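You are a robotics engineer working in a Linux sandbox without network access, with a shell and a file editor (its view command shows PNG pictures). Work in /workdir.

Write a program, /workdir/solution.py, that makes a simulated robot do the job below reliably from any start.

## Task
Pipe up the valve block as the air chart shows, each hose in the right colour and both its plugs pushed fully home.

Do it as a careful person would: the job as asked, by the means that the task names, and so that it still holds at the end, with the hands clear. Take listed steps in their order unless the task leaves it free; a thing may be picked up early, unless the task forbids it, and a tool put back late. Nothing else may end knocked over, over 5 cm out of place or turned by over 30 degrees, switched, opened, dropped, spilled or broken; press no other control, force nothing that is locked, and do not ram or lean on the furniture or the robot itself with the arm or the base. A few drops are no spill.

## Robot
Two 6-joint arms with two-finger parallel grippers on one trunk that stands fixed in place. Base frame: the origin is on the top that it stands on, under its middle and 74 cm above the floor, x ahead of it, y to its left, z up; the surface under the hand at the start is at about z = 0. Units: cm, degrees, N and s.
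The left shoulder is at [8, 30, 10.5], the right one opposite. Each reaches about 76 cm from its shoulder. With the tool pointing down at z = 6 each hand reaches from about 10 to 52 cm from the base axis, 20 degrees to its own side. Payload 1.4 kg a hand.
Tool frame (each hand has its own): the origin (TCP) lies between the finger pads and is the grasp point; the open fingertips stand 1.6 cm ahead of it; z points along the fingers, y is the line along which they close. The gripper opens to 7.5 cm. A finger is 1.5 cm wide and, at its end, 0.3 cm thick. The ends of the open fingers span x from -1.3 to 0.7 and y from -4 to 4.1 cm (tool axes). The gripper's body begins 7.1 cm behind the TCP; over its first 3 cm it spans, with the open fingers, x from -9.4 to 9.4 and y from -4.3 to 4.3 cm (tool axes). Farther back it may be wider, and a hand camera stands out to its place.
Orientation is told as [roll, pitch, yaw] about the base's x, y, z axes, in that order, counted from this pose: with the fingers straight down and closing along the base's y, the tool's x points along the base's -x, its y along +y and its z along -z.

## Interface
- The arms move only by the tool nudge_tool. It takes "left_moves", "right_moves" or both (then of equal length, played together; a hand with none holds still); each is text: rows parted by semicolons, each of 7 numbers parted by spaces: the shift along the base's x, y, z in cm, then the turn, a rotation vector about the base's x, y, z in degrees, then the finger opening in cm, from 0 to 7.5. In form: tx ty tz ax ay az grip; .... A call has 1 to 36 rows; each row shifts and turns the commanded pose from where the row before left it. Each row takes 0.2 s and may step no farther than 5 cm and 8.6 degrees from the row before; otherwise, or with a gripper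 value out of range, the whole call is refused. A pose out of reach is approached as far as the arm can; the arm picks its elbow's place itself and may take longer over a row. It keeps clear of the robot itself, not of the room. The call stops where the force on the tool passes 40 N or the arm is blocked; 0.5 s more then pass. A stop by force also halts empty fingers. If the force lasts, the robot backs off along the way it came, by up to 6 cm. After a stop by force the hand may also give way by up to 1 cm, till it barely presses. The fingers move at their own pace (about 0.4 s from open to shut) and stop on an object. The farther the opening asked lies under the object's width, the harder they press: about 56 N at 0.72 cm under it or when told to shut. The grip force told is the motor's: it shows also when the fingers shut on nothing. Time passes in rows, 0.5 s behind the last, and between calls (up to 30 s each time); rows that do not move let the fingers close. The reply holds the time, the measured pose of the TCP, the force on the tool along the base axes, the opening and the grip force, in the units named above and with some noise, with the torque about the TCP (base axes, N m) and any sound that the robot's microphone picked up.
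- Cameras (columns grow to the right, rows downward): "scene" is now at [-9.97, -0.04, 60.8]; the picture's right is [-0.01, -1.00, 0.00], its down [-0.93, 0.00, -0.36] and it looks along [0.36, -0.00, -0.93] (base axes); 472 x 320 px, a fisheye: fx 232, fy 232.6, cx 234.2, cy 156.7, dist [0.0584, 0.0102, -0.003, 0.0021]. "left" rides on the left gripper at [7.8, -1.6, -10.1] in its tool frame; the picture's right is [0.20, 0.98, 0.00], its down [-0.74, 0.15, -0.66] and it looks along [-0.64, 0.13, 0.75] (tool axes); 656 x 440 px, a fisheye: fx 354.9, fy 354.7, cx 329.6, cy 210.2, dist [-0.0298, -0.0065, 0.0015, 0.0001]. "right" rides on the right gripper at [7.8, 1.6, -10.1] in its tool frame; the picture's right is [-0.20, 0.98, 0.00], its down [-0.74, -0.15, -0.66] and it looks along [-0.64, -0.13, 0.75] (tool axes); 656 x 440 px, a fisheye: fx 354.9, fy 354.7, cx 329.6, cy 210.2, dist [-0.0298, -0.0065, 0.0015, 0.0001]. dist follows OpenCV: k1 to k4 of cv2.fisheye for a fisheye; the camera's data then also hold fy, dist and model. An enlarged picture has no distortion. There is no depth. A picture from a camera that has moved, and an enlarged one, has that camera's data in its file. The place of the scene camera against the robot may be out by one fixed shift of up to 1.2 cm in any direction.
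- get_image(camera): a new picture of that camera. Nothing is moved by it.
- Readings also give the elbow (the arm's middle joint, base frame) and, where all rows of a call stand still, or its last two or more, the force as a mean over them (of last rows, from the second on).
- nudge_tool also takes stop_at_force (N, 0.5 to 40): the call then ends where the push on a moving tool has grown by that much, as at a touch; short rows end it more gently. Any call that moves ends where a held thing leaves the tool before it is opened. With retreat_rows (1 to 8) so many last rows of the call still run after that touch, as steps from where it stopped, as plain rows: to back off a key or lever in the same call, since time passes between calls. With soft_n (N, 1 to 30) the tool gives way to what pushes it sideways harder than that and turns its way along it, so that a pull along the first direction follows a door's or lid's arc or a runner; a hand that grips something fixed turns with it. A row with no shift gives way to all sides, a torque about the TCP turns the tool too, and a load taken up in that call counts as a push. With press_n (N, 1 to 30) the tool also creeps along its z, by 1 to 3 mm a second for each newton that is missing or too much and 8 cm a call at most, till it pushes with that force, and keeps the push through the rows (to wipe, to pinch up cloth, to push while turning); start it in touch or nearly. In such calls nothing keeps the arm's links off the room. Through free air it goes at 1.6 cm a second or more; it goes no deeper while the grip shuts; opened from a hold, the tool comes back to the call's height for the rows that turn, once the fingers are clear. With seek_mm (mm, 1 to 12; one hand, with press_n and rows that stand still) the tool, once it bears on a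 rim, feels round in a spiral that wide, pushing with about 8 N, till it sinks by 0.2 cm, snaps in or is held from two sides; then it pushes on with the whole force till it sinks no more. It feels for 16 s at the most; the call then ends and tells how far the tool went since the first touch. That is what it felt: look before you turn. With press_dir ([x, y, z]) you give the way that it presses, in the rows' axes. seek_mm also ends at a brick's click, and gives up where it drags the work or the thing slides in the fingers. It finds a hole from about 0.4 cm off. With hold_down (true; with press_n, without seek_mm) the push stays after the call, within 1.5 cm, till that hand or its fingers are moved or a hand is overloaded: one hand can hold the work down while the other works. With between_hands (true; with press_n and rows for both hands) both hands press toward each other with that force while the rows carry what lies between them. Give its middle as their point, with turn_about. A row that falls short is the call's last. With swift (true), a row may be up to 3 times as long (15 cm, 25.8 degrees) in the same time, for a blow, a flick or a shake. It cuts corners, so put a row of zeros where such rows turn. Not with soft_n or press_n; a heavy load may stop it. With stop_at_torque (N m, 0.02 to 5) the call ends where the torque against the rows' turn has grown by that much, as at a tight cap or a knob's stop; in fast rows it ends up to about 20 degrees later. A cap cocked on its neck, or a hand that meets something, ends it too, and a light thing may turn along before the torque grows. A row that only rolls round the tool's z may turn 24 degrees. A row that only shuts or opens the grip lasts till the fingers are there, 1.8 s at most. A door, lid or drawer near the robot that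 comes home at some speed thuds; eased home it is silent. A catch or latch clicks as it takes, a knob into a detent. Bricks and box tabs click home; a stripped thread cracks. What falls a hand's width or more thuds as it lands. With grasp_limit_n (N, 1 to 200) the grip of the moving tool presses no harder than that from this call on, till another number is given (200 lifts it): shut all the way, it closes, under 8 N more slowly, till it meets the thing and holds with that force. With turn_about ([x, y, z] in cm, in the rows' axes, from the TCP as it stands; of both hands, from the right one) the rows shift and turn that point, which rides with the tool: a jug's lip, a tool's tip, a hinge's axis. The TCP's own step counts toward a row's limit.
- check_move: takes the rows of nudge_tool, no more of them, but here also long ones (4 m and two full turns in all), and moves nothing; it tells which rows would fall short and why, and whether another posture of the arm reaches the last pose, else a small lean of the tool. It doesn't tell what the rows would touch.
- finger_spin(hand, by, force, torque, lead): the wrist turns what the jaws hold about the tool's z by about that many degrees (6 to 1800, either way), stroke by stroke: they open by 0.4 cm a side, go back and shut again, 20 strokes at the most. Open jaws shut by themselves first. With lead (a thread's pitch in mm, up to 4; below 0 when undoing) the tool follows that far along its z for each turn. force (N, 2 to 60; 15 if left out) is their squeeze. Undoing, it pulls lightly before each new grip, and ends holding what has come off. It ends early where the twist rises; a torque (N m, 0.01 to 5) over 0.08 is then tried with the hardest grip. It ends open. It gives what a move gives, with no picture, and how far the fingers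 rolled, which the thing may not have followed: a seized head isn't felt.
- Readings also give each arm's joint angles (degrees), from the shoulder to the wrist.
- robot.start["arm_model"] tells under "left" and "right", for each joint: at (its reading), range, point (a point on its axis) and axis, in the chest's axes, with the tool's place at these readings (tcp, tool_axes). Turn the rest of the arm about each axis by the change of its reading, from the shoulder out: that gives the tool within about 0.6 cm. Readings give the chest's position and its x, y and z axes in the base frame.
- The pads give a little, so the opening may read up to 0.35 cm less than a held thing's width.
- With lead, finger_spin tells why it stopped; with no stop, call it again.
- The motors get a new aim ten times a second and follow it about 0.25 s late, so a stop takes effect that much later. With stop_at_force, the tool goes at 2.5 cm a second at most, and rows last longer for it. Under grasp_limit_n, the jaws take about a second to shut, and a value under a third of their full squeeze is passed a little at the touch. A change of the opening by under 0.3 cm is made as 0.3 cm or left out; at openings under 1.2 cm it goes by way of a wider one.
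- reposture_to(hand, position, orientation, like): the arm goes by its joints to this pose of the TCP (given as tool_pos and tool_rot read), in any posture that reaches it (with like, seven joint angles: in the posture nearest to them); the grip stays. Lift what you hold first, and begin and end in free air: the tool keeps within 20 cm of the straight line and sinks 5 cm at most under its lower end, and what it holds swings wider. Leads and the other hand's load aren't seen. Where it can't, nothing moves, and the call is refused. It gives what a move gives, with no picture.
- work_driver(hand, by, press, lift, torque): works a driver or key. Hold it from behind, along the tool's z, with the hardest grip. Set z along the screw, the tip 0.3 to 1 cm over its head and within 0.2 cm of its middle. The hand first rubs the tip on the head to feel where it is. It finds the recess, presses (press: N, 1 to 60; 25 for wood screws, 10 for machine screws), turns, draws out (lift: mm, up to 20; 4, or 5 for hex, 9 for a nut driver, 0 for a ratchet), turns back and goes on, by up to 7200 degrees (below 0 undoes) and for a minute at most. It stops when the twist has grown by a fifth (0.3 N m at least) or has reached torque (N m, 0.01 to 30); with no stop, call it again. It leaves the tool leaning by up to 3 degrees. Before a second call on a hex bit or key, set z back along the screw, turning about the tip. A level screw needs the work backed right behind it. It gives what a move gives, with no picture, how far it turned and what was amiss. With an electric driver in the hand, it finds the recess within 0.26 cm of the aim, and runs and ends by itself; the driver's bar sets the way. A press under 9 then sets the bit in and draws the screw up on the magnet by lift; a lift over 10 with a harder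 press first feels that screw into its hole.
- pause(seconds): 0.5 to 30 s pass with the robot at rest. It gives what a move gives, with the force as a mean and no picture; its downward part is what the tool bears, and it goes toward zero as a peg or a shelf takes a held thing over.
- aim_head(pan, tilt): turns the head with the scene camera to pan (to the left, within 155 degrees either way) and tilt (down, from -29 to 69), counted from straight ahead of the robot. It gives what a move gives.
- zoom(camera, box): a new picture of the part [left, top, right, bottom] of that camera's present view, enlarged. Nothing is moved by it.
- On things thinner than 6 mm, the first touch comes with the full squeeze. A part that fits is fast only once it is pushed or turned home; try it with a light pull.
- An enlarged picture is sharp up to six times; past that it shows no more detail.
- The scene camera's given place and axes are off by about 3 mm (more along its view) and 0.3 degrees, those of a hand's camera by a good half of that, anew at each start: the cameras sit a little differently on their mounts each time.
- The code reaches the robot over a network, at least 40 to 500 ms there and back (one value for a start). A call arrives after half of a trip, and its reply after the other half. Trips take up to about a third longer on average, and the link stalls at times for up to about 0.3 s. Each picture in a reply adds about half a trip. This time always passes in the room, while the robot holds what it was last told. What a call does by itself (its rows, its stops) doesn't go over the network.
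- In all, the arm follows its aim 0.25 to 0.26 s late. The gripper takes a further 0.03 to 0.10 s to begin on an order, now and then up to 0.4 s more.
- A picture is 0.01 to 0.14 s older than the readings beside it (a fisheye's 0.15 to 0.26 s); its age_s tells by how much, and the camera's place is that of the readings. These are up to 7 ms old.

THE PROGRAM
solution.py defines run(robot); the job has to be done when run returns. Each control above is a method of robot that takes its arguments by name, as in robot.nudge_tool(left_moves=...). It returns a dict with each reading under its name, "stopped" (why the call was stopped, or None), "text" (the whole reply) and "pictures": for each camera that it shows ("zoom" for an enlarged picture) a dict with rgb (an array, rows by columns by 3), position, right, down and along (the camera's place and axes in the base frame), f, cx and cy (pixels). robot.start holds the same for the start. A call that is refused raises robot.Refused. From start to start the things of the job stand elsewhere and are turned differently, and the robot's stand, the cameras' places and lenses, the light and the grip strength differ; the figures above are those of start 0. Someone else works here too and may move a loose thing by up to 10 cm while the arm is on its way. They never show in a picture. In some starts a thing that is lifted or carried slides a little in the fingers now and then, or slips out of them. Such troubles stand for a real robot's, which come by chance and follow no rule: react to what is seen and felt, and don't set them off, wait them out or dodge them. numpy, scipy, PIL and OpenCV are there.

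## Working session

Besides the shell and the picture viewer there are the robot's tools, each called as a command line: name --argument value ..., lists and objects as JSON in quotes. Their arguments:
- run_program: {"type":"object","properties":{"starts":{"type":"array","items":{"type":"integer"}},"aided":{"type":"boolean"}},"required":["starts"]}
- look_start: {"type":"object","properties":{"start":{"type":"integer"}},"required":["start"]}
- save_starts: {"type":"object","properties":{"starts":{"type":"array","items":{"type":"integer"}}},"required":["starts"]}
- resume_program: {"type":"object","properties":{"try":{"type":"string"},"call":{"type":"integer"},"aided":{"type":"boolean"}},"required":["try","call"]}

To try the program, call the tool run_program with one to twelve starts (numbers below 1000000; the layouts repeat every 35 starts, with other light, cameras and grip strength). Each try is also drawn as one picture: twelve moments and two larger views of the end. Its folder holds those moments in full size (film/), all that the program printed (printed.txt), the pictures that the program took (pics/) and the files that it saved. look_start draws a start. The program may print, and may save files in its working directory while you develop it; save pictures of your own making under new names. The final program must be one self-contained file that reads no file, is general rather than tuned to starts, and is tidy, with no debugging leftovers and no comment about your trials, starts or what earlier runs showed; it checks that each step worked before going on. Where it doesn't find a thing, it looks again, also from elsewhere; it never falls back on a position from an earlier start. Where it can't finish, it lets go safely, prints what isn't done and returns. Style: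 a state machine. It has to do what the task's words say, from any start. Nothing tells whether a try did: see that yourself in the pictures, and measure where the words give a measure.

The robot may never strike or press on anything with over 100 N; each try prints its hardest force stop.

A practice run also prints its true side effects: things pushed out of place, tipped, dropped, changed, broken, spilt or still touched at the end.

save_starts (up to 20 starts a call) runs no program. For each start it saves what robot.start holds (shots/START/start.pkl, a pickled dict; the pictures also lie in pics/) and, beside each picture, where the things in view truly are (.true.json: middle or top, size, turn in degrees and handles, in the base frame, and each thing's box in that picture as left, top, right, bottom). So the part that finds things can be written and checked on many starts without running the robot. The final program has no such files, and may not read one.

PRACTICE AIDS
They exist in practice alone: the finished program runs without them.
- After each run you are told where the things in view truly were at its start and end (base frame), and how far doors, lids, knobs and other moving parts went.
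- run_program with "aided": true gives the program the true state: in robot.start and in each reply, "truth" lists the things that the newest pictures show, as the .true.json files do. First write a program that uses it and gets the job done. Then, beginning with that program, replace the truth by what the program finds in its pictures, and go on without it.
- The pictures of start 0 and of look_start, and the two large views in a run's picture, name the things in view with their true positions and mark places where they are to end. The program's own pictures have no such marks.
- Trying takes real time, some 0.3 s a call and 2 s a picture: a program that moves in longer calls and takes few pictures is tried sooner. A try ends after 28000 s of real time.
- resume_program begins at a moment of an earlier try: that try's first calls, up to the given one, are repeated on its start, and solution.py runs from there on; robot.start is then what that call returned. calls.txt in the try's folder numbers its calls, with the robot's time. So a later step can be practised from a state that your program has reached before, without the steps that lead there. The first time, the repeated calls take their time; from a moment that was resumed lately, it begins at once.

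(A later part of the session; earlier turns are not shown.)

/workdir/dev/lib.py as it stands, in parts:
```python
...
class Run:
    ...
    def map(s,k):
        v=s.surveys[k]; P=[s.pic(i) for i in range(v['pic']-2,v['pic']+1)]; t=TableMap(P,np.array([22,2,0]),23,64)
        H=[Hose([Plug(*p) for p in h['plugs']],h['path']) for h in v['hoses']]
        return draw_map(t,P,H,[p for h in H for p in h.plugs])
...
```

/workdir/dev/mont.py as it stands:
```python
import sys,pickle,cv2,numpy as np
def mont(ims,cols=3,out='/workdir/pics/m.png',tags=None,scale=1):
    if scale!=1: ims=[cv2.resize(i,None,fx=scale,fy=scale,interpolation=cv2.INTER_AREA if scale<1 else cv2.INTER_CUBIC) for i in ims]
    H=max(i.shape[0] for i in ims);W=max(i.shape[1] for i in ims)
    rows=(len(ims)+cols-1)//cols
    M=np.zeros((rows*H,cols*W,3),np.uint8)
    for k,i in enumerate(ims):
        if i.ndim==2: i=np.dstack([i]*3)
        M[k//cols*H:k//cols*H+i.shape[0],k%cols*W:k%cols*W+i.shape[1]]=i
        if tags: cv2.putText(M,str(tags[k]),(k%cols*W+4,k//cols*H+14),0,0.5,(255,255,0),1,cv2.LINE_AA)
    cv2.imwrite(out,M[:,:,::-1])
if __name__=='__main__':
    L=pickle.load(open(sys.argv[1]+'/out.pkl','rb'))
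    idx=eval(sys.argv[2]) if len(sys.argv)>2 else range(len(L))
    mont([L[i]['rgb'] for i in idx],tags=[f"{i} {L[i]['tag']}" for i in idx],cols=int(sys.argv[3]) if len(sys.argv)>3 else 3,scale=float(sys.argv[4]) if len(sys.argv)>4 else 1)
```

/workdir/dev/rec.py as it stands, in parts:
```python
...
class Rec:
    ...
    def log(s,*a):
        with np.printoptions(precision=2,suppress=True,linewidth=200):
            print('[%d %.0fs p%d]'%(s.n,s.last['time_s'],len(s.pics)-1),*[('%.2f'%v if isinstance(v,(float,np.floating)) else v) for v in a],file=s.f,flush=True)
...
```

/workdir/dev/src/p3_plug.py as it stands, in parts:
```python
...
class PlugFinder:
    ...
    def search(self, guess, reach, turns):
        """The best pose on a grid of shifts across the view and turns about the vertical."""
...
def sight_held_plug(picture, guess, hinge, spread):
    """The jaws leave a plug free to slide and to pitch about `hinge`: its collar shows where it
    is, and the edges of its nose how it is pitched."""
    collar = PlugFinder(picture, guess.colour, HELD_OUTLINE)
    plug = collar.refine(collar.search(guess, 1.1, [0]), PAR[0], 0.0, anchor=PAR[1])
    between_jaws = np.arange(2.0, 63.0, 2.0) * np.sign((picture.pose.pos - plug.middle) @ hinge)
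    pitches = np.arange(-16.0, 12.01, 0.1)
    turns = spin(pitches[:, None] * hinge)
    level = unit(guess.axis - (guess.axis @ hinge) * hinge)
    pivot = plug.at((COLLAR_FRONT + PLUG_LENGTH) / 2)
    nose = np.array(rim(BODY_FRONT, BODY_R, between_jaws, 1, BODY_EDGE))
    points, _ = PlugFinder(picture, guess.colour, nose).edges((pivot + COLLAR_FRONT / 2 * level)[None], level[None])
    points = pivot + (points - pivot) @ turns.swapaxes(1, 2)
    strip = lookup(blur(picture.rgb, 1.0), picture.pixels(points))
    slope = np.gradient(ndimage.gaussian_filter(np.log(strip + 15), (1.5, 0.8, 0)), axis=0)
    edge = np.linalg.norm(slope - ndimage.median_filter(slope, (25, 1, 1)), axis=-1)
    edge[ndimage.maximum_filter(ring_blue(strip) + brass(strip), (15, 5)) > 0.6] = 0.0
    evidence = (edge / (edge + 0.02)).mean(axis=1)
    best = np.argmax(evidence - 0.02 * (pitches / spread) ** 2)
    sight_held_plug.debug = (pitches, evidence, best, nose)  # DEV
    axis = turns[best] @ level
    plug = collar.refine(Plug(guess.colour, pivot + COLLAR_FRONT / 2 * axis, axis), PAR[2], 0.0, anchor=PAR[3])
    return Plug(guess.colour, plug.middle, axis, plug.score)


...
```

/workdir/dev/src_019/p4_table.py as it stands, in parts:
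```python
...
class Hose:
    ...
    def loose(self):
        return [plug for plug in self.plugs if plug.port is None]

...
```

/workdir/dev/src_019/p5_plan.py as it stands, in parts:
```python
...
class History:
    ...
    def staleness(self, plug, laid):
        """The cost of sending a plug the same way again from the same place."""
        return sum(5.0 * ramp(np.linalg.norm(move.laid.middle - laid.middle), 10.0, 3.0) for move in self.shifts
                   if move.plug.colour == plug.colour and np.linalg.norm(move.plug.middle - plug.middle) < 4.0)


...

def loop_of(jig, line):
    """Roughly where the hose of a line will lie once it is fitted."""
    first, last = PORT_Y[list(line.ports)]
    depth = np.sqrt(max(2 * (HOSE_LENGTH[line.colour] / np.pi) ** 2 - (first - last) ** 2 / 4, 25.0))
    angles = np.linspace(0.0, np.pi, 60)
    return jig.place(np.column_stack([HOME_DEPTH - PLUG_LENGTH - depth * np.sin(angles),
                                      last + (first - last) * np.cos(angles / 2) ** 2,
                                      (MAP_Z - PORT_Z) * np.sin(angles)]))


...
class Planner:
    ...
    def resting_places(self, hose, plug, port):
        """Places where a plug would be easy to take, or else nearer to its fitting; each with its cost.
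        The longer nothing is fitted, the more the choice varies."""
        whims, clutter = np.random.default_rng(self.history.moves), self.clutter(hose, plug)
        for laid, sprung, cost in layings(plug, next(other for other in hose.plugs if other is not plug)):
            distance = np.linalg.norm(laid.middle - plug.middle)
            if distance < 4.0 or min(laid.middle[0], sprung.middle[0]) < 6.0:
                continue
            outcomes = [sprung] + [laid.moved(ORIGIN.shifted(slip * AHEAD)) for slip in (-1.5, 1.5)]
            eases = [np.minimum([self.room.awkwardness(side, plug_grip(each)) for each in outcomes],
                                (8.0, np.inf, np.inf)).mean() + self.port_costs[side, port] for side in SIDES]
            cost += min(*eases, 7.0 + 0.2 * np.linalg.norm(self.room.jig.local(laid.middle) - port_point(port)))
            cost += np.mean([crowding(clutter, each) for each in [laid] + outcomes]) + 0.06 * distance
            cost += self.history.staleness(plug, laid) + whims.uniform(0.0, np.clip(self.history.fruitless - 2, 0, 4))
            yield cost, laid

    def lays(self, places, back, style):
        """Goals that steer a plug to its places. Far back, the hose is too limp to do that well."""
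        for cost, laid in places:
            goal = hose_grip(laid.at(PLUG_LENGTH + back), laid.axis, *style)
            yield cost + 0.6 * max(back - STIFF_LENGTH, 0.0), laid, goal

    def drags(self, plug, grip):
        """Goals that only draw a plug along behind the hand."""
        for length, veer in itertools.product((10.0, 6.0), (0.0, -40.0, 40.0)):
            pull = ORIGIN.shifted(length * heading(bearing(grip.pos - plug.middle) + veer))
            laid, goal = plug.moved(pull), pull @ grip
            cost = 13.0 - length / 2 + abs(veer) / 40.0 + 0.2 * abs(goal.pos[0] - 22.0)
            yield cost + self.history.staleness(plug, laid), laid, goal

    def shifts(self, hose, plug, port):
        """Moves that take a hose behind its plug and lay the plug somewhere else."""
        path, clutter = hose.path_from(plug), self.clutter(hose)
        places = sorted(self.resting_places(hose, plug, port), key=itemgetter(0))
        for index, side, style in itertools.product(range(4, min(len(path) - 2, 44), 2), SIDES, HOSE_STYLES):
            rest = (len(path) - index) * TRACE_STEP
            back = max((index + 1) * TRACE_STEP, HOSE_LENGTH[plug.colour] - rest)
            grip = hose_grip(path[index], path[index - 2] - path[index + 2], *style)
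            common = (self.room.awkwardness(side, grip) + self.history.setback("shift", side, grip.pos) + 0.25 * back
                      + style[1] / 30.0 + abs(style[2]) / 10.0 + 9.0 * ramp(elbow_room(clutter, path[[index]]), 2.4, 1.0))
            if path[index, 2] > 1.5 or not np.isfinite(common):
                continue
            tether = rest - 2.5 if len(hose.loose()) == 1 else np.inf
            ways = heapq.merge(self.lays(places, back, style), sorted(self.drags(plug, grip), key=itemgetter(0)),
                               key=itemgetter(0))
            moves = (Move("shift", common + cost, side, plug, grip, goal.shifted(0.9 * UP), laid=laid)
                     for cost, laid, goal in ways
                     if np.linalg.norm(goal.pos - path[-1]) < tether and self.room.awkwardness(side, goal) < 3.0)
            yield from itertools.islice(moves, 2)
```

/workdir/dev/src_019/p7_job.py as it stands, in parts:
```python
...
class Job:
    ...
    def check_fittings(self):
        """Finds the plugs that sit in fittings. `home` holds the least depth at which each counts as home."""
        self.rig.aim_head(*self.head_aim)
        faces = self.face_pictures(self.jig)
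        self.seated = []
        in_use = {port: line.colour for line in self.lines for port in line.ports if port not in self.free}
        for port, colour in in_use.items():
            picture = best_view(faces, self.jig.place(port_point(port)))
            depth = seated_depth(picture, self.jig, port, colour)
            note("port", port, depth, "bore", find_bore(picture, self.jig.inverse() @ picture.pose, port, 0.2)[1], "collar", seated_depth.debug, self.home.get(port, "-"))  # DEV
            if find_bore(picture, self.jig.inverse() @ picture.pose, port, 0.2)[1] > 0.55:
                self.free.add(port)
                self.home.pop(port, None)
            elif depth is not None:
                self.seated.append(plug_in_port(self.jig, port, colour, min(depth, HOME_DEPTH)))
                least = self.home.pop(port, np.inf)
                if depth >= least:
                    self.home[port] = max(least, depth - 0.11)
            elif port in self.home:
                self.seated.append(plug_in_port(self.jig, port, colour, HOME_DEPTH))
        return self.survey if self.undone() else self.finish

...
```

```bash
cd /workdir/dev; sed -n 25,105p src/p5_plan.py; cat seq.sh; cat s11.py; cat replay.py; cat rec.py
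```

```text
def hand_points(side):
    """The outline of the gripper with its camera and wrist, in the tool's frame."""
    fingers = [np.linspace([tip, sign * (OPENING / 2 + 0.3), 1.6], [root, sign * (OPENING / 2 + 2.0), -5.3], 6)
               for tip, root in ((0.7, 1.4), (-1.3, -9.4)) for sign in (-1, 1)]
    rail = itertools.product((1.4, -4.0, -9.4), (-4.3, 0.0, 4.3), (-7.1, -10.1))
    wrist = itertools.product((0.0, -8.8), (-4.0, 4.0), (-15.0, -22.0))
    camera = np.array([8.8, -1.8 * SIDES[side], -11.2]) + list(itertools.product((-2.0, 0.0, 2.0), repeat=3))
    return np.vstack([*fingers, list(rail), list(wrist), camera])


HAND = {side: hand_points(side) for side in SIDES}


def plug_grip(plug, turn=0.0, roll=0.0):
    """The hand's pose that holds a plug by its body, with the camera over the hose."""
    pitch = np.clip(np.degrees(np.arcsin(plug.axis[2])), -7.0, 7.0)
    rot = tool_axes(bearing(plug.axis) + turn, LEAN + pitch, roll)
    return Pose(plug.at(GRIP_BACK) - rot @ PAD, rot)


def hose_grip(point, along, turn, lean, roll):
    """The hand's pose whose fingertips reach the table on either side of a hose.
    Of a rolled hand's fingers, the lower one is nearer to the hose."""
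    rot = tool_axes(bearing(along) + turn, lean, roll)
    return Pose(np.append(point[:2], -0.45) - rot @ FINGER_END + rot[2, 1] * rot[:, 1], rot)


def port_grip(jig, port, depth):
    return plug_grip(plug_in_port(jig, port, None, depth))


def polar_pose(side, radius, outward, height=TRAVEL_Z, lean=30.0):
    azimuth = SIDES[side] * outward
    return Pose(ARM_BASE[side] + radius * heading(azimuth) + height * UP, tool_axes(azimuth, lean))


def joined(side, poses):
    return [pose for start, goal in zip(poses, poses[1:]) for pose in swung(side, start, goal)]


def parking_poses(side):
    return [polar_pose(side, 30.0, 100.0), polar_pose(side, 39.0, 135.0)]


def way_to_park(side, start):
    yaw, lean, roll = tool_angles(start.rot)
    top = Pose(np.append(start.pos[:2], max(TRAVEL_Z, start.pos[2])), tool_axes(yaw, max(lean, 12.0), roll))
    return straight(start, top) + joined(side, [top] + parking_poses(side))


def turning_pose(side, pose, radius=24.0):
    """A high pose in which the arm swings round its base to where it faces `pose`."""
    return polar_pose(side, radius, SIDES[side] * bearing(pose.place(WRIST) - ARM_BASE[side]), 17.0)


class Room:
    """What the hands must keep clear of, and the ways that do."""

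    def __init__(self, jig, table, seated):
        self.jig = jig
        boxes = JIG_BOXES + [port_point(port) + [[-3.3, -0.7, -0.7], [0.0, 0.7, 0.7]] for port in seated]
        totes = jig.local(table.points[table.totes > 0])
        for sign in SIDES.values():
            tote = totes[sign * totes[:, 1] > 42.0]
            if len(tote):
                boxes.append(([*tote[:, :2].min(axis=0) - 0.8, -5.0], [70.0, tote[:, 1].max() + 0.8, 3.2]))
        self.lows, self.highs = np.array(boxes).swapaxes(0, 1)

    def clearance(self, side, pose):
        """The free space round a hand, less what its true pose may be off by."""
        points = pose.place(HAND[side])[:, None]
        local = self.jig.local(points)
        boxes = np.linalg.norm(np.maximum(np.maximum(self.lows - local, local - self.highs), 0.0), axis=-1)
        columns = np.maximum(np.linalg.norm(points[..., :2] - ROBOT_COLUMNS[:, :2], axis=-1) - ROBOT_COLUMNS[:, 2],
                             points[..., 2] - ROBOT_COLUMNS[:, 3])
        slack = 0.2 + 0.07 * np.linalg.norm(HAND[side], axis=1)
        own = min((columns.min(axis=1) - slack).min(), np.linalg.norm((pose.pos - ARM_BASE[side])[:2]) - 14.3)
        return min((boxes.min(axis=1) - slack).min(), 3.0 * own)

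for d in ../runs/$1; do echo -n "$(basename $d) "; grep -o "MOVE [a-z]* [0-9.]* [a-z]* [a-z]*\|SNAG\|look_again" $d/log.txt | awk '{ if($1=="SNAG") printf "! "; else if($1=="look_again") printf "."; else printf "%s%s%s ", toupper(substr($2,1,1)), substr($4,1,1), substr($5,1,1)}'; echo; done
from s5 import *
def job(a):
    name,k=a; pl,t,P,H=state(name,k); t0=time.time(); m=pl.next_move()
    if not m: return '%s %d NONE'%a
    o='%s %2d %s %.1f %s %s (%.0f,%.0f,%.0f)'%(name,k,m.kind,m.cost,m.side,m.plug.colour,*m.plug.middle[:2],bearing(m.plug.axis))
    if m.kind=='shift': o+=' s %.1f %s -> (%.0f,%.0f,%.0f) %s'%(np.linalg.norm((m.grip.pos-m.plug.middle)[:2]),tool_angles(m.grip.rot).round(),*m.laid.middle[:2],bearing(m.laid.axis),'drag' if m.laid.score else '')
    return o+' %.1fs'%(time.time()-t0)
if __name__=='__main__':
    import multiprocessing as mp
    if sys.argv[1]=='tied':
        A=[]; seen=[]
        for w in pickle.load(open('tied.pkl','rb')):
            key=np.r_[w['P']['middle'],w['O']['middle'],5*w['P']['axis']]
            if any(np.abs(key-k).max()<2.5 for k in seen): continue
            seen.append(key); A.append((w['name'],w['k']))
    else: A=eval(sys.argv[1])
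    with mp.Pool(2) as pool:
        for o in pool.imap(job,A): print(o,flush=True)
"""replays the surveys of runs through the present map_hoses and planner"""
from lib import *
import re
LINES=[Line('white',(4,9)),Line('blue',(1,2)),Line('blue',(0,3)),Line('orange',(5,8)),Line('orange',(6,7))]
class FakeRig:
    outline=Rig.outline
def survey(r,k,earlier):
    v=r.surveys[k]; P=[r.pic(i) for i in range(v['pic']-2,v['pic']+1)]; t=TableMap(P,np.array([22,2,0]),23,64); jig=Pose(*v['jig'])
    f=FakeRig(); f.reading=r.pics[v['pic']]['read']; t.blank(f.outline())
    seated=[Plug(*p) for h in v['hoses'] for p in h['plugs'] if p[4] is not None]
    return t,P,jig,seated,map_hoses(t,jig,LINES,seated,earlier)
def truth(r,k):
    v=r.surveys[k]; T={}
    for p in r.pics[v['pic']-2:v['pic']+1]:
        for t in p['truth'] or []:
            if 'plug' in t['name']: T[tuple(t['centre'])]=t['name'].split()[0]
    return T
def one(name,plan=True):
    r=Run(name); earlier={c:[] for c in COLOURS}; out=[]
    for k in range(min(len(r.surveys),28)):
        t,P,jig,seated,H=survey(r,k,earlier); T=truth(r,k); msg=[]
        for h in H:
            if h.verdict<1 and h.loose(): msg.append('unsure-'+h.colour[0])
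            for p in h.loose():
                d=min([np.linalg.norm(np.array(c)[:2]-p.middle[:2]) for c,n in T.items() if n==p.colour and c[2]<4]+[99])
                if T and (d>2 or not p.score): msg.append('%s(%.0f,%.0f) s%.2f d%.1f'%(p.colour[0],*p.middle[:2],p.score,d))
        if len(H)<5: msg.append('only %d'%len(H))
        m=None
        if plan:
            t0=time.time(); m=Planner(Room(jig,t,[p.port for p in seated]),LINES,H,History()).next_move()
            m=('%s %.1f %s %s (%.0f,%.0f) %s %s %.1fs'%(m.kind,m.cost,m.side,m.plug.colour,*m.plug.middle[:2],m.port,m.style if m.kind=='fit' else '%s>%s %s'%(m.grip.pos[:2],m.goal.pos[:2],tool_angles(m.grip.rot).round()),time.time()-t0)) if m else 'NONE'
        out.append('%s %2d n%d %s   %s'%(name[4:],k,len(seated),m,' ; '.join(msg)))
    return out
if __name__=='__main__':
    import multiprocessing as mp
    names=sorted(d[14:] for d in glob.glob('/workdir/runs/'+sys.argv[1]))
    with mp.Pool(2) as pool:
        for o in pool.imap(one,names): print('\n'.join(o))


import pickle as _pk
def note(*a):
    if Rec.me: Rec.me.log(*a)
def note_survey(job):
    R=Rec.me
    if not R: return
    for h in job.hoses: R.log('  hose',h.plugs[0].colour,[(p.port if p.port is not None else (round(float(p.middle[0]),1),round(float(p.middle[1]),1),round(float(bearing(p.axis))),round(float(p.score),2))) for p in h.plugs],h.verdict)
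    R.surveys.append(dict(pic=len(R.pics)-1,hoses=[dict(path=h.path,plugs=[(p.colour,p.middle,p.axis,p.score,p.port) for p in h.plugs]) for h in job.hoses],jig=(job.jig.pos,job.jig.rot),shift=job.rig.head_shift,home=set(job.home)))
    T={}
    for p in R.pics[-3:]:
        for t in p['truth'] or []:
            if 'plug' in t['name']: T[tuple(t['centre'])]=t['name'][0]
    if T: R.log('  TRUE',' '.join('%s(%.1f,%.1f,%.1f)'%(n,*c) for c,n in sorted(T.items(),key=lambda i:(i[1],-i[0][1]))))
    R.save()
class Rec:
    """Development wrapper: keeps pictures, readings and notes."""
    me=None
    def __init__(s,robot):
        s.r=robot; s.start=robot.start; s.Refused=robot.Refused; s.last=robot.start; s.pics=[]; s.n=0; s.tag=''
        s.f=open('log.txt','w'); s.truth=None; Rec.me=s; s.surveys=[]
    def __getattr__(s,name):
        def call(**k):
            r=getattr(s.r,name)(**k); s.n+=1
            if 'left_tool_pos' in r: s.last=r
            if r.get('truth'): s.truth=r['truth']
            for c,p in r.get('pictures',{}).items():
                p={a:b for a,b in p.items() if a!='rgb'}; p.update(tag=s.tag,kind=c,cam=k.get('camera'),truth=r.get('truth'),call=s.n,read={a:b for a,b in s.last.items() if a not in('pictures','truth','arm_model','text')})
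                s.pics.append(p)
            if name=='nudge_tool':
                for h in('left','right'):
                    if h+'_moves' in k:
                        extra=[l[:150] for l in r['text'].split('\n') if not l.startswith(('left_','right_','chest','head','time_s','left joints','right joints','stops so far'))]
                        s.log('   .',h,'n',k[h+'_moves'].count(';')+1,r[h+'_tool_pos'],r[h+'_tool_rot'],'F',r.get(h+'_mean force',r[h+'_contact_force']),'w',r[h+'_grip_width'],{a:b for a,b in k.items() if 'moves' not in a} or '',extra or '')
            return r
        return call
    def log(s,*a):
        with np.printoptions(precision=2,suppress=True,linewidth=200):
            print('[%d %.0fs p%d]'%(s.n,s.last['time_s'],len(s.pics)-1),*[('%.2f'%v if isinstance(v,(float,np.floating)) else v) for v in a],file=s.f,flush=True)
    def save(s):
        _pk.dump(dict(pics=s.pics,surveys=s.surveys),open('rec.pkl','wb'))
DEV_TUG=[]
def dev_tug(job):
    trip=job.trip
    if trip.move.kind=='fit' and trip.move.port in DEV_TUG:
        t=Thrust(job.rig,job.side,trip.held.at(0.0),-job.jig.rot[:,0]); d0=job.tip_offset(job.locate_hand())[0]
        for f in (6,9,11,12,13,14,15):
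            t.bear(f,0.0)
            if job.tip_offset(job.locate_hand())[0]<d0-0.12: break
        t.relax(); job.tip_offset(job.locate_hand())
```

```bash
cd /workdir/dev; bash seq.sh '019_*'; grep -E "MOVE|SNAG" ../runs/019_start86/log.txt | cut -c1-260
```

```text
019_start18 Flb Flb Fro Fro Fro Slo Fro Srw Frw Frw Flb Srb Flb 
019_start38 Flb Flb Fro Fro Fro Slo Fro Flb Slb Flb Srw Flw Slw Frw 
019_start46 Flb Flb Fro Fro Fro Slo Sro Sro Fro Frw Frw Flb Srb Flb Slb ! Slb ! Slb ! Slb ! Slb ! Srb ! Srb ! Slb ! Slb ! Slb ! ! Srb ! Slb Flb 
019_start47 Fro Fro Fro Slo Fro Frw Frw Flb Flb Flb Slb Flb 
019_start49 Flb Flb Fro Fro Flb Flb Flw Srw Frw Fro Flo 
019_start51 Fro Fro Fro Slo Fro Flb Slb Flb Flb Slb Flb Frw Slw Frw 
019_start73 Flb Slb Flb Fro Fro Fro Slo Fro Flb Slb Flb Srw Flw Slw Frw 
019_start76 Fro Sro Fro Flb Flb Fro Fro Frw Slw Frw Slb Flb Srb ! Srb ! Slb ! Srb ! Slb Flb 
019_start81 Flb Flb Fro Fro Fro Slo Fro ! Sro Slo Fro Frw Frw Flb Srb Flb 
019_start84 Flb Flb Fro Fro ! Flo Flw Srw Slw Slw Srw Frw Fro Fro Slb Flb Flb 
019_start86 Fro Fro Flb Slb Flb Flb Flb Fro Slo Fro Slw Flw ! Flw ! Slw Flw ! Flw ! Slw Slw Slw Slw Slw Slw ! Slw Slw Slw Slw ..................................
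019_start88 Flb Flb Fro Fro Fro Slo Fro Srw Frw Frw Flb Srb Flb 
[14 10s p10] MOVE fit 0.97 right orange [32.   -3.05  0.7 ] 90.00 port 5 (0, -14) grip [31.79 -4.83  1.54] [ 90.  38. -14.] goal [30.29 -3.06  5.37] laid None
[61 91s p30] MOVE fit 0.23 right orange [ 28.61 -31.31   0.7 ] -67.50 port 8 (0, 0) grip [ 27.93 -29.67   1.57] [-67.5  38.    0. ] goal [ 30.41 -22.06   5.37] laid None
[105 166s p49] MOVE fit 1.97 left blue [33.2  43.55  0.7 ] 90.00 port 1 (-15, 0) grip [33.02 41.8   1.57] [75. 38.  0.] goal [30.15 18.94  5.37] laid None
[152 249s p69] MOVE shift 4.73 left blue [33.24 -2.93  0.7 ] -37.50 port None (0.0, 0.0) grip [27.42  1.33  1.15] [-37.13  22.     0.  ] goal [16.21  1.46  2.05] laid [12.27 -5.47  0.7 ]
[171 301s p76] MOVE fit 1.15 left blue [13.19 -4.71  0.7 ] -112.50 port 2 (0, 0) grip [13.87 -3.07  1.57] [-112.5   38.    -0. ] goal [30.21  8.94  5.37] laid None
[218 385s p96] MOVE fit 0.25 left blue [17.26 41.93  0.7 ] 105.00 port 0 (0, 0) grip [17.72 40.21  1.57] [105.  38.   0.] goal [30.11 25.94  5.37] laid None
[268 468s p118] MOVE fit 4.26 left blue [23.01 -0.11  0.7 ] -67.50 port 3 (0, 0) grip [22.33  1.53  1.57] [-67.5  38.    0. ] goal [30.24  4.94  5.37] laid None
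[324 556s p142] MOVE fit 0.08 right orange [15.33  2.55  0.7 ] 97.50 port 6 (0, 0) grip [15.56  0.78  1.57] [97.5 38.   0. ] goal [30.32 -7.06  5.37] laid None
[377 644s p165] MOVE shift 4.55 left orange [ 17.13 -34.15   0.7 ] -97.50 port None (0.0, 0.0) grip [ 18.3  -24.43   1.02] [-101.64   36.      0.  ] goal [ 24.22 -23.3    1.92] laid [ 27.07 -33.66   0.7 ]
[396 695s p172] MOVE fit 0.18 right orange [ 27.07 -33.68   0.7 ] -60.00 port 7 (0, 0) grip [ 26.19 -32.14   1.57] [-60.  38.  -0.] goal [ 30.38 -17.06   5.37] laid None
[442 774s p192] MOVE shift 2.66 left white [17.73 30.95  0.7 ] 97.50 port None (0.0, 0.0) grip [18.62 22.12  1.18] [-82.5   8.   -0. ] goal [21.54 34.04  2.08] laid [21.   42.95  0.7 ]
[461 825s p199] MOVE fit 0.00 left white [20.26 42.73  0.7 ] 105.00 port 4 (0, 0) grip [20.72 41.01  1.57] [105.  38.   0.] goal [30.27  0.94  5.37] laid None
[477 876s p205] SNAG the plug sits badly in the fingers 
[491 916s p211] MOVE fit 5.50 left white [20.26 42.93  0.7 ] 105.00 port 4 (0, 0) grip [20.72 41.21  1.57] [105.  38.   0.] goal [30.27  0.94  5.37] laid None
[568 1045s p237] SNAG the plug does not go home 
[585 1089s p243] MOVE shift 1.35 left white [20.46 42.93  0.7 ] 105.00 port None (0.0, 0.0) grip [21.66 37.96  1.18] [102.   8.   0.] goal [22.31 41.93  2.08] laid [21.   46.93  0.7 ]
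[604 1133s p250] MOVE fit 2.00 left white [21.86 47.33  0.7 ] 105.00 port 4 (0, 0) grip [22.32 45.61  1.57] [105.  38.   0.] goal [30.27  0.94  5.37] laid None
[728 1320s p293] SNAG the plug does not go home 
[745 1366s p299] MOVE fit 7.50 left white [21.86 47.53  0.7 ] 105.00 port 4 (0, 0) grip [22.32 45.81  1.57] [105.  38.   0.] goal [30.27  0.94  5.37] laid None
[845 1526s p332] SNAG the plug does not go home 
[862 1572s p338] MOVE shift 2.13 left white [22.06 47.73  0.7 ] 105.00 port None (0.0, 0.0) grip [23.36 42.38  1.15] [105.  22.   0.] goal [14.53 42.77  2.05] laid [12.   47.73  0.7 ]
[881 1618s p345] MOVE shift 9.63 left white [17.26  1.07  0.7 ] -105.00 port None (0.0, 0.0) grip [18.82  6.02  1.18] [-105.    8.    0.] goal [21.83 15.55  2.08] laid [20.27 10.61  0.7 ]
[900 1669s p352] MOVE shift 12.54 left white [21.13 10.25  0.7 ] -97.50 port None (0.0, 0.0) grip [22.64 21.33  1.18] [-91.5   8.    0. ] goal [23.99 31.24  2.08] laid [22.48 20.16  0.7 ]
[919 1721s p359] MOVE shift 12.64 left white [24.   20.05  0.7 ] -90.00 port None (0.0, 0.0) grip [24.18 25.4   1.18] [90.  8.  0.] goal [24.51 35.4   2.08] laid [24.33 30.04  0.7 ]
[938 1770s p366] MOVE shift 14.51 left white [25.07 30.25  0.7 ] -82.50 port None (0.0, 0.0) grip [24.71 35.21  1.15] [94.5 22.   0. ] goal [24.   45.19  2.05] laid [24.35 40.23  0.7 ]
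[957 1817s p373] MOVE shift 20.79 left white [26.07 41.32  0.7 ] -60.00 port None (0.0, 0.0) grip [23.87 45.35  1.02] [121.5  36.    0. ] goal [14.55 48.97  1.92] laid [16.75 44.95  0.7 ]
[960 1832s p374] SNAG the hose is not where it was 
[969 1844s p380] MOVE shift 21.92 left white [17.01 61.59  0.6 ] 98.00 port None (0.0, 0.0) grip [21.68 48.24  1.2 ] [-57.   8.  21.] goal [24.98 38.8   2.1 ] laid [20.31 52.16  0.6 ]
[988 1890s p387] MOVE shift 12.83 left white [30.27 32.32  0.7 ] -60.00 port None (0.0, 0.0) grip [26.89 37.73  1.18] [-58.5   8.    0. ] goal [21.57 46.2   2.08] laid [24.96 40.8   0.7 ]
[1007 1938s p394] MOVE shift 26.77 left white [18.05 64.78  0.6 ] 93.00 port None (0.0, 0.0) grip [20.58 47.7   1.02] [109.5  36.    0. ] goal [21.46 41.76  1.92] laid [18.93 58.85  0.6 ]
[1026 1982s p401] MOVE shift 17.06 left white [22.27 38.25  0.7 ] -82.50 port None (0.0, 0.0) grip [21.4  43.16  1.15] [103.5  22.    0. ] goal [13.73 49.57  2.05] laid [14.6  44.67  0.7 ]
```

```bash
cd /workdir/dev; sed -i 's/PAR\[0\], 0.0, anchor=PAR\[1\]/0.2, 0.0, anchor=1.0/; s/PAR\[2\], 0.0, anchor=PAR\[3\]/0.3, 0.0, anchor=0.25/' src/p3_plug.py; grep -n "anchor" src/p3_plug.py; cat s5.py; cat lib.py
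python - <<'E'
import re,glob
for d in sorted(glob.glob('/workdir/runs/01[6-9]_*')):
    k=-1
    for l in open(d+'/log.txt'):
        if 'STATE survey' in l: k+=1
        if 'MOVE shift' in l:
            m=re.search(r'laid \[(.*?)\]',l)
            if not m: continue
            v=[float(x) for x in m.group(1).split()]
            p=[float(x) for x in re.search(r'\[([^\]]*)\] [-\d.]+ port',l).group(1).split()]
            dist=((v[0]-p[0])**2+(v[1]-p[1])**2)**.5
            if abs(dist-10)<.03 or abs(dist-6)<.03: print(d[-11:],k,l[l.index('MOVE'):].strip()[:200])
E
```

```text
102:    def refine(self, plug, depth_spread, turn_spread, anchor=0.0):
104:        Where faint edges leave the depth open, `anchor` keeps it near the guess."""
121:                elite = trials[np.argsort(anchor * trials[:, 2] ** 2 - scores)[:20]]
138:    plug = collar.refine(collar.search(guess, 1.1, [0]), 0.2, 0.0, anchor=1.0)
155:    plug = collar.refine(Plug(guess.colour, pivot + COLLAR_FRONT / 2 * axis, axis), 0.3, 0.0, anchor=0.25)
from replay import *
def state(name,k):
    r=Run(name); earlier={c:[] for c in COLOURS}
    t,P,jig,seated,H=survey(r,k,earlier); room=Room(jig,t,[p.port for p in seated]); return Planner(room,LINES,H,History()),t,P,H
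if __name__=='__main__':
  pl,t,P,H=state(sys.argv[1],int(sys.argv[2])); room=pl.room
  print({k:round(v,1) for k,v in pl.port_costs.items()})
  for hose,plug,port,bias in pl.wanted():
    if bias>-20: continue
    print('plug',plug.middle,port,'fits',sorted(round(m.cost,1) for m in pl.fits(hose,plug,port))[:4])
    for c,m in pl.resting_places(hose,plug,port):
        q=plug.moved(m); print('  place %.1f'%c,q.middle[:2],round(bearing(q.axis)))
    pl.drags=lambda *a:[]
    for m in sorted(pl.shifts(hose,plug,port),key=lambda m:m.cost)[:8]:
        q=plug.moved(m.goal@m.grip.inverse())
        print('%.1f'%m.cost,m.side,m.grip.pos,tool_angles(m.grip.rot),q.middle[:2],round(bearing(q.axis)),room.way_across(m.side,m.grip,m.goal) is not None,room.way_in(m.side,m.grip) is not None)
import glob,pickle,sys,time
sys.path.insert(0,'/workdir/dev')
from mont import mont
def note(*a): pass
for _f in sorted(glob.glob('/workdir/dev/src/p*.py')): exec(compile(open(_f).read(),_f,'exec'))
np.set_printoptions(precision=2,suppress=True,linewidth=170)
def load(r): return pickle.load(open(glob.glob('/workdir/runs/'+r)[0]+'/out.pkl','rb'))
def u8(i,g=1.): return (255*np.clip(i/255,0,1)**g).astype(np.uint8)
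def draw_plug(pic,plug,outline,half=170,g=0.6):
    im=u8(pic.rgb,g).copy(); pts,_=PlugFinder(pic,plug.colour,outline).edges(plug.middle[None],plug.axis[None])
    for q in pic.pixels(pts[0]): cv2.circle(im,tuple((q*8).astype(int)),9,(0,255,0),-1,cv2.LINE_AA,3)
    c=pic.pixels(plug.at(2.7)); 
    return cv2.getRectSubPix(im,(2*half,2*half),(float(c[0]),float(c[1])))
def tool_of(p):
    h=p['cam']; rd=p['read']
    return Pose(np.array(rd[h+'_tool_pos']),Rotation.from_euler('xyz',rd[h+'_tool_rot'],degrees=True).as_matrix()@TOOL_DOWN)
def true_plugs(truth):
    out=[]
    for k,t in enumerate(truth):
        if 'plug' in t['name']: out.append((t['name'].split()[0],np.array(t['centre'])))
    return out
def draw_map(table,pics,hoses=(),plugs=()):
    im=u8(mosaic(pics,table.points),0.8).copy()
    px=lambda p:tuple((((table.flat(np.asarray(p))-table.points[0,0])[1::-1]/MAP_STEP)*8).astype(int))
    for k,h in enumerate(hoses):
        for q in h.path: cv2.circle(im,px(q),12,[(0,255,0),(255,0,255),(0,255,255),(255,255,0),(255,0,0)][k%5],-1,cv2.LINE_AA,3)
    for p in plugs:
        cv2.line(im,px(p.at(0)),px(p.at(4.5)),(255,0,0),1,cv2.LINE_AA,3); cv2.circle(im,px(p.at(0)),20,(255,0,0),-1,cv2.LINE_AA,3)
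    return np.ascontiguousarray(im[::-1,::-1])
class Run:
    def __init__(s,r):
        s.dir=glob.glob('/workdir/runs/'+r)[0]; d=pickle.load(open(s.dir+'/rec.pkl','rb')); s.pics=d['pics']; s.surveys=d['surveys']
        s.files=sorted([f for f in glob.glob(s.dir+'/pics/*.png') if not f.split('/')[-1].startswith('000')],key=lambda f:int(f.split('/')[-1].split('_')[0]))
    def raw(s,i):
        p=dict(s.pics[i]); p['rgb']=cv2.imread(s.files[i])[...,::-1]; return p
    def pic(s,i):
        p=s.raw(i); g=None
        if p['kind']=='zoom':
            j=next((j for j in range(i,-1,-1) if s.pics[j]['kind']==p['cam']),None)
            if j is not None: g=Picture(s.raw(j)).gains
        P=Picture(p,g)
        if p['cam']=='scene' and s.surveys: P.pose=P.pose.shifted(s.surveys[0]['shift'])
        return P
    def show(s,idx,cols=3,scale=1,g=0.7,out='/workdir/pics/m.png'):
        mont([u8(s.pic(i).rgb,g) for i in idx],cols,out,['%d %s'%(i,s.pics[i]['tag']) for i in idx],scale)
    def map(s,k):
        v=s.surveys[k]; P=[s.pic(i) for i in range(v['pic']-2,v['pic']+1)]; t=TableMap(P,np.array([22,2,0]),23,64)
        H=[Hose([Plug(*p) for p in h['plugs']],h['path']) for h in v['hoses']]
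        return draw_map(t,P,H,[p for h in H for p in h.plugs])
def marks_of(r):
    P=[r.pic(i) for i in range(1,8)]; jig=Pose(*r.surveys[0]['jig'])
    return jig,face_landmarks(P[3:6],jig),chart_landmarks(P[6],jig)
def tool_pose(r,i):
    side=r.pics[i]['cam']; return tool_of(r.pics[i])
019_start46 17 MOVE shift 13.96 left blue [38.75 25.73  0.7 ] -7.50 port None (0.0, 0.0) grip [24.33 14.5   1.18] [-82.56   8.     0.  ] goal [22.23  4.72  2.08] laid [36.65 15.95  0.7 ]
019_start46 20 MOVE shift 20.86 right blue [38.75 25.73  0.7 ] -7.50 port None (0.0, 0.0) grip [24.18 13.68  1.02] [94.45 36.    0.  ] goal [19.56  9.85  1.92] laid [34.12 21.9   0.7 ]
019_start46 23 MOVE shift 24.57 left blue [38.75 26.2   0.7 ] 0.00 port None (0.0, 0.0) grip [25.87 11.82  1.18] [-65.04   8.     0.  ] goal [25.54  1.82  2.08] laid [38.43 16.21  0.7 ]
019_start46 25 MOVE shift 22.46 left blue [35.55 24.47  0.7 ] 7.50 port None (0.0, 0.0) grip [25.   14.94  1.15] [-117.08   22.      0.  ] goal [17.58  8.23  2.05] laid [28.13 17.77  0.7 ]
019_start84 7 MOVE shift 16.60 left white [ 29.01 -25.11   0.7 ] -67.50 port None (0.0, 0.0) grip [22.51 -3.68  1.18] [-76.5   8.    0. ] goal [19.61  5.89  2.08] laid [ 26.11 -15.54   0.7 ]
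019_start84 8 MOVE shift 14.03 left white [ 22.94 -16.33   0.7 ] -75.00 port None (0.0, 0.0) grip [18.15  3.23  1.18] [-93.   8.   0.] goal [22.57 12.2   2.08] laid [27.36 -7.36  0.7 ]
019_start86 17 MOVE shift 9.63 left white [17.26  1.07  0.7 ] -105.00 port None (0.0, 0.0) grip [18.82  6.02  1.18] [-105.    8.    0.] goal [21.83 15.55  2.08] laid [20.27 10.61  0.7 ]
019_start86 18 MOVE shift 12.54 left white [21.13 10.25  0.7 ] -97.50 port None (0.0, 0.0) grip [22.64 21.33  1.18] [-91.5   8.    0. ] goal [23.99 31.24  2.08] laid [22.48 20.16  0.7 ]
019_start86 19 MOVE shift 12.64 left white [24.   20.05  0.7 ] -90.00 port None (0.0, 0.0) grip [24.18 25.4   1.18] [90.  8.  0.] goal [24.51 35.4   2.08] laid [24.33 30.04  0.7 ]
019_start86 20 MOVE shift 14.51 left white [25.07 30.25  0.7 ] -82.50 port None (0.0, 0.0) grip [24.71 35.21  1.15] [94.5 22.   0. ] goal [24.   45.19  2.05] laid [24.35 40.23  0.7 ]
019_start86 21 MOVE shift 20.79 left white [26.07 41.32  0.7 ] -60.00 port None (0.0, 0.0) grip [23.87 45.35  1.02] [121.5  36.    0. ] goal [14.55 48.97  1.92] laid [16.75 44.95  0.7 ]
019_start86 22 MOVE shift 21.92 left white [17.01 61.59  0.6 ] 98.00 port None (0.0, 0.0) grip [21.68 48.24  1.2 ] [-57.   8.  21.] goal [24.98 38.8   2.1 ] laid [20.31 52.16  0.6 ]
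019_start86 23 MOVE shift 12.83 left white [30.27 32.32  0.7 ] -60.00 port None (0.0, 0.0) grip [26.89 37.73  1.18] [-58.5   8.    0. ] goal [21.57 46.2   2.08] laid [24.96 40.8   0.7 ]
019_start86 24 MOVE shift 26.77 left white [18.05 64.78  0.6 ] 93.00 port None (0.0, 0.0) grip [20.58 47.7   1.02] [109.5  36.    0. ] goal [21.46 41.76  1.92] laid [18.93 58.85  0.6 ]
019_start86 25 MOVE shift 17.06 left white [22.27 38.25  0.7 ] -82.50 port None (0.0, 0.0) grip [21.4  43.16  1.15] [103.5  22.    0. ] goal [13.73 49.57  2.05] laid [14.6  44.67  0.7 ]
```

```bash
cd /workdir/dev; cat m2.py m3.py | head -40; grep -E "MOVE|SNAG" ../runs/019_start84/log.txt | cut -c1-240; python - <<'E'
from lib import *
r=Run('019_start84')
mont([r.map(k) for k in range(5,11)],2,'/workdir/pics/m.png',[str(k) for k in range(5,11)],0.7)
E
```

```text
from lib import *
ims=[]
for name,k in eval(sys.argv[1]):
    im=Run(name).map(k)[:, 200:1080].copy(); cv2.putText(im,'%s %d'%(name,k),(5,450),0,0.7,(255,255,0),2); ims.append(im)
if len(ims)%2: ims.append(ims[0]*0)
cv2.imwrite('/workdir/pics/m.png',np.vstack([np.hstack(ims[i:i+2]) for i in range(0,len(ims),2)])[...,::-1])
from s5 import *
ims=[]
for name,k in eval(sys.argv[1]):
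    pl,t,P,H=state(name,k); im=draw_map(t,P,H,[p for h in H for p in h.plugs]); m=pl.next_move()
    px=lambda p:(int(im.shape[1]-1-t.cells(p)[0]),int(im.shape[0]-1-t.cells(p)[1]))
    if m:
        cv2.circle(im,px(m.grip.pos),9,(255,255,255),2); cv2.arrowedLine(im,px(m.grip.pos),px(m.goal.pos),(255,255,255),2,tipLength=.1)
        if m.laid: cv2.line(im,px(m.laid.at(0)),px(m.laid.at(4.5)),(0,0,0),4)
    im=im[:,200:1080].copy(); cv2.putText(im,'%s %d %s'%(name,k,'%s %s %.1f %s'%(m.kind,m.side,m.cost,tool_angles(m.grip.rot).round()) if m else None),(5,im.shape[0]-10),0,0.7,(255,255,0),2); ims.append(im)
if len(ims)%2: ims.append(ims[0]*0)
cv2.imwrite('/workdir/pics/m.png',np.vstack([np.hstack(ims[i:i+2]) for i in range(0,len(ims),2)])[...,::-1])
[14 10s p10] MOVE fit 0.18 left blue [22.74 41.13  0.7 ] 75.00 port 1 (0, 0) grip [22.28 39.41  1.57] [75. 38.  0.] goal [29.25 27.91  5.37] laid None
[63 93s p32] MOVE fit 0.08 left blue [12.06  3.87  0.7 ] -105.00 port 2 (0, 0) grip [12.52  5.59  1.57] [-105.   38.    0.] goal [29.25 17.91  5.37] laid None
[111 181s p53] MOVE fit 0.08 right orange [27.8   2.75  0.7 ] 90.00 port 6 (0, 0) grip [27.8   0.97  1.57] [90. 38.  0.] goal [29.25  1.91  5.37] laid None
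[157 262s p72] MOVE fit 3.85 right orange [ 25.47 -28.15   0.7 ] -82.50 port 7 (15, 0) grip [ 25.07 -26.43   1.57] [-67.5  38.    0. ] goal [29.25 -8.09  5.37] laid None
[174 308s p79] SNAG the plug sits badly in the fingers 
[187 341s p85] MOVE fit 4.71 left orange [ 24.94 -27.73   0.7 ] -75.00 port 7 (0, 14) grip [ 24.28 -26.07   1.54] [-75.  38.  14.] goal [29.25 -8.09  5.37] laid None
[236 431s p105] MOVE fit 0.00 left white [27.07 38.95  0.7 ] 82.50 port 4 (0, 0) grip [26.84 37.18  1.57] [82.5 38.   0. ] goal [29.25  9.91  5.37] laid None
[285 522s p126] MOVE shift 11.61 right white [ 21.33 -18.35   0.7 ] -97.50 port None (0.0, 0.0) grip [ 21.59 -13.52   1.18] [93.  8.  0.] goal [ 27.64 -20.82   2.08] laid [ 29.46 -25.82   0.7 ]
[304 573s p133] MOVE shift 16.60 left white [ 29.01 -25.11   0.7 ] -67.50 port None (0.0, 0.0) grip [22.51 -3.68  1.18] [-76.5   8.    0. ] goal [19.61  5.89  2.08] laid [ 26.11 -15.54   0.7 ]
[323 624s p140] MOVE shift 14.03 left white [ 22.94 -16.33   0.7 ] -75.00 port None (0.0, 0.0) grip [18.15  3.23  1.18] [-93.   8.   0.] goal [22.57 12.2   2.08] laid [27.36 -7.36  0.7 ]
[342 674s p147] MOVE shift 8.73 right white [ 11.93 -11.15   0.7 ] -97.50 port None (0.0, 0.0) grip [12.38 -6.42  1.18] [90.  8.  0.] goal [ 25.96 -21.35   2.08] laid [ 27.33 -26.49   0.7 ]
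[361 729s p154] MOVE fit 1.33 right white [ 26.94 -25.13   0.7 ] -75.00 port 9 (15, 0) grip [ 26.32 -23.48   1.57] [-60.  38.   0.] goal [ 29.25 -23.59   5.37] laid None
[408 809s p174] MOVE fit 0.04 right orange [16.19  1.11  0.7 ] 112.50 port 5 (0, 0) grip [16.87 -0.53  1.57] [112.5  38.    0. ] goal [29.25  5.91  5.37] laid None
[454 892s p193] MOVE fit 2.48 right orange [ 24.34 -22.93   0.7 ] -75.00 port 8 (15, 0) grip [ 23.72 -21.28   1.57] [-60.  38.   0.] goal [ 29.25 -13.09   5.37] laid None
[499 973s p212] MOVE shift 2.40 left blue [21.99 -1.11  0.7 ] -112.50 port None (0.0, 0.0) grip [22.18  6.51  1.18] [-76.5   8.    0. ] goal [19.81  2.23  2.08] laid [15.   -5.11  0.7 ]
[518 1023s p219] MOVE fit 1.04 left blue [14.69 -3.41  0.7 ] -157.50 port 3 (15, 0) grip [16.25 -2.58  1.57] [-142.5   38.     0. ] goal [29.25 13.91  5.37] laid None
[570 1114s p241] MOVE fit 2.11 left blue [20.14 36.33  0.7 ] 75.00 port 0 (0, 14) grip [19.88 34.56  1.54] [75. 38. 14.] goal [29.25 34.91  5.37] laid None
```

View /workdir/pics/m.png

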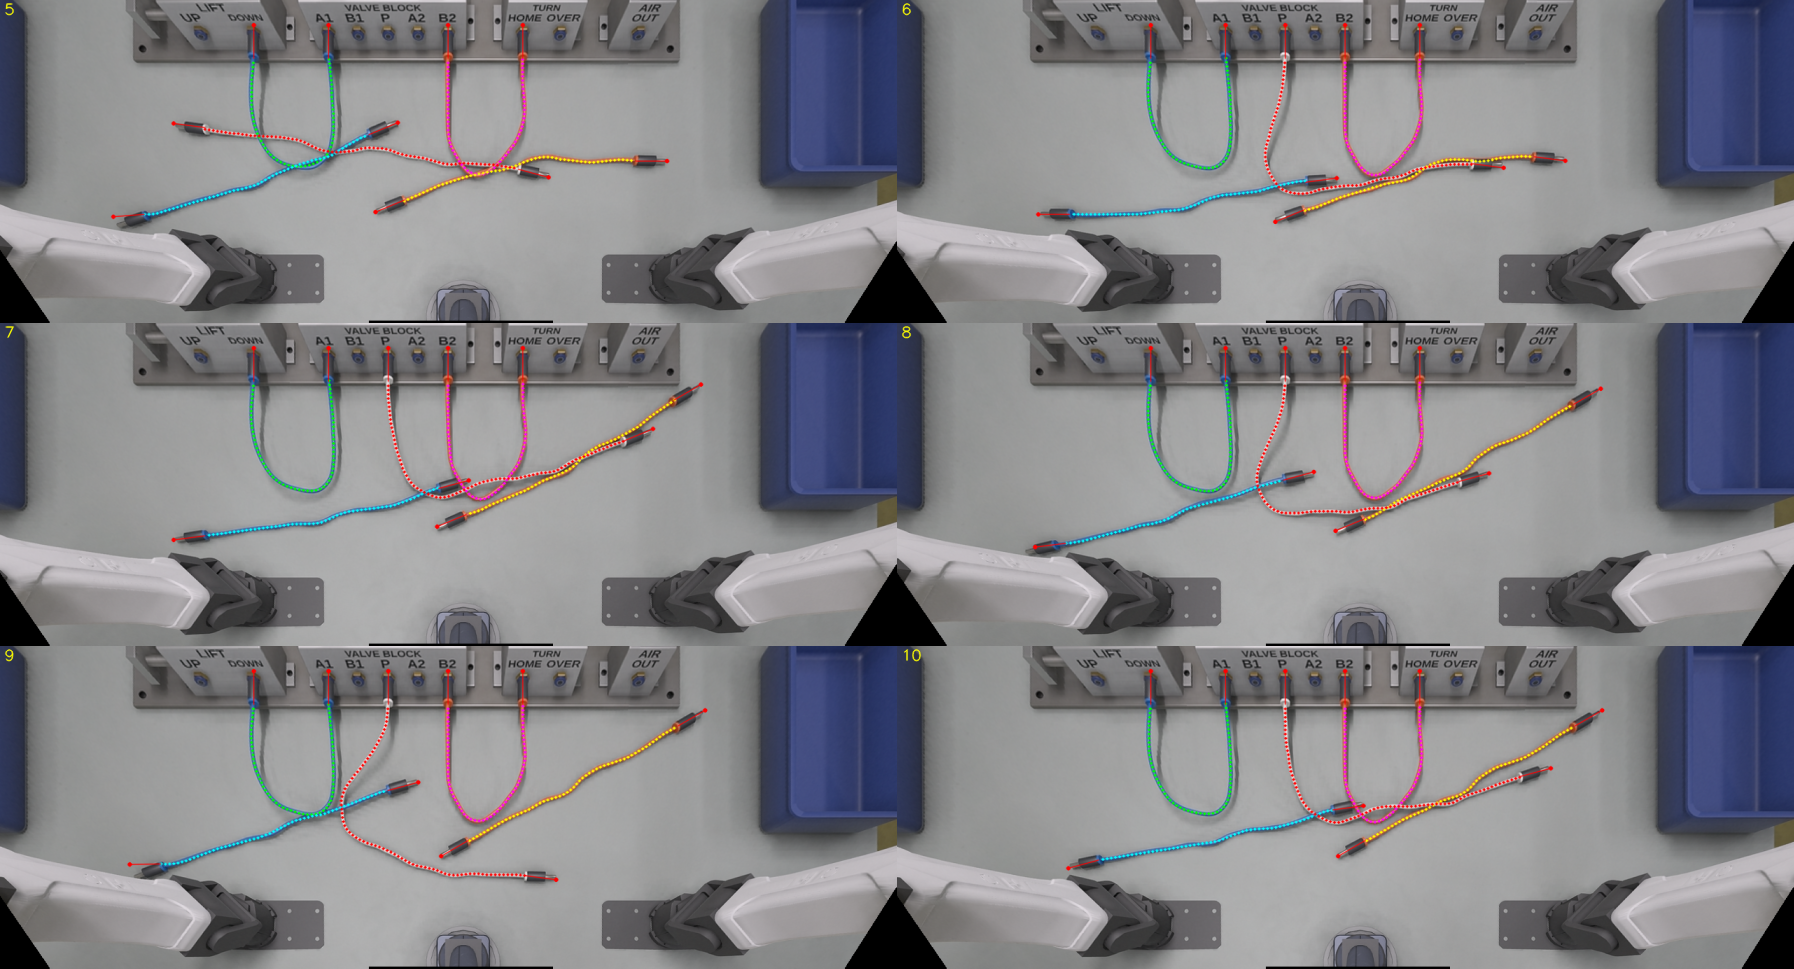

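```bash
cd /workdir/dev; python - <<'E'
import re
p='src/p5_plan.py'; s=open(p).read()
s=s.replace('''def loop_of(jig, line):''','''def straying(hose, shift):
    """The cost of moving a hose's plugs out to the sides, toward the table's edge or behind the parked arms."""
    def beyond(point):
        return max(abs(point[1]) - np.interp(point[0], (12.0, 18.0), (35.0, 46.0)), 0.0)

    change = sum(beyond(plug.middle + shift) - beyond(plug.middle) for plug in hose.loose())
    return max(2.0 * change, 0.3 * change)


def loop_of(jig, line):''')
s=s.replace('''            cost += self.history.staleness(plug, laid) + whims.uniform(0.0, np.clip(self.history.fruitless - 2, 0, 4))
            yield cost, laid''','''            cost += straying(hose, laid.middle - plug.middle) + self.history.staleness(plug, laid)
            yield cost + whims.uniform(0.0, np.clip(self.history.fruitless - 2, 0, 4)), laid''')
s=s.replace('''    def drags(self, plug, grip):''','''    def drags(self, hose, plug, grip):''')
s=s.replace('''            yield cost + self.history.staleness(plug, laid), laid, goal''','''            yield cost + straying(hose, pull.pos) + self.history.staleness(plug, laid), laid, goal''')
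s=s.replace('''            ways = heapq.merge(self.lays(places, back, style), sorted(self.drags(plug, grip), key=itemgetter(0)),
                               key=itemgetter(0))''','''            drags = sorted(self.drags(hose, plug, grip), key=itemgetter(0))
            ways = heapq.merge(self.lays(places, back, style), drags, key=itemgetter(0))''')
open(p,'w').write(s)
p='src/p7_job.py'; s=open(p).read()
s=s.replace("port, 0.2)[1] > 0.55:","port, 0.2)[1] > 0.73:")
open(p,'w').write(s)
E
python s11.py "[('019_start86',k) for k in range(10,27)]"
```

```text
019_start86 10 shift 2.7 left white (18,31,98) s 8.9 [-82.   8.  -0.] -> (21,43,93)  2.0s
019_start86 11 fit 0.0 left white (20,43,105) 0.0s
019_start86 12 fit 0.0 left white (20,43,105) 0.0s
019_start86 13 fit 0.0 left white (20,43,105) 0.0s
019_start86 14 fit 0.0 left white (22,47,105) 0.0s
019_start86 15 fit 0.0 left white (22,48,105) 0.0s
019_start86 16 fit 0.0 left white (22,48,105) 0.0s
019_start86 17 shift 11.4 left white (17,41,-75) s 4.5 [111.   8.   0.] -> (27,33,-68)  2.2s
019_start86 18 shift 12.4 left white (17,46,-67) s 5.1 [-67.   8.   0.] -> (22,38,-67) drag 3.0s
019_start86 19 shift 8.8 left white (15,55,120) s 5.0 [119.  22.   0.] -> (27,43,73)  1.9s
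019_start86 20 shift 14.4 left white (15,59,123) s 18.0 [103.  22.   0.] -> (20,50,123)  1.4s
019_start86 21 shift 17.6 left white (17,62,96) s 16.4 [-55.   8.   0.] -> (21,53,96)  1.3s
019_start86 22 shift 17.9 left white (17,62,98) s 15.3 [-55.   8.  21.] -> (20,52,98)  1.2s
019_start86 23 shift 14.7 left white (17,65,102) s 21.2 [-54.   8.   0.] -> (20,55,102)  1.7s
019_start86 24 shift 19.4 left white (18,65,93) s 17.3 [110.  36.   0.] -> (20,55,93)  0.8s
019_start86 25 shift 16.1 left white (18,68,103) s 22.0 [103.  36.   0.] -> (19,58,103)  0.9s
019_start86 26 NONE
```

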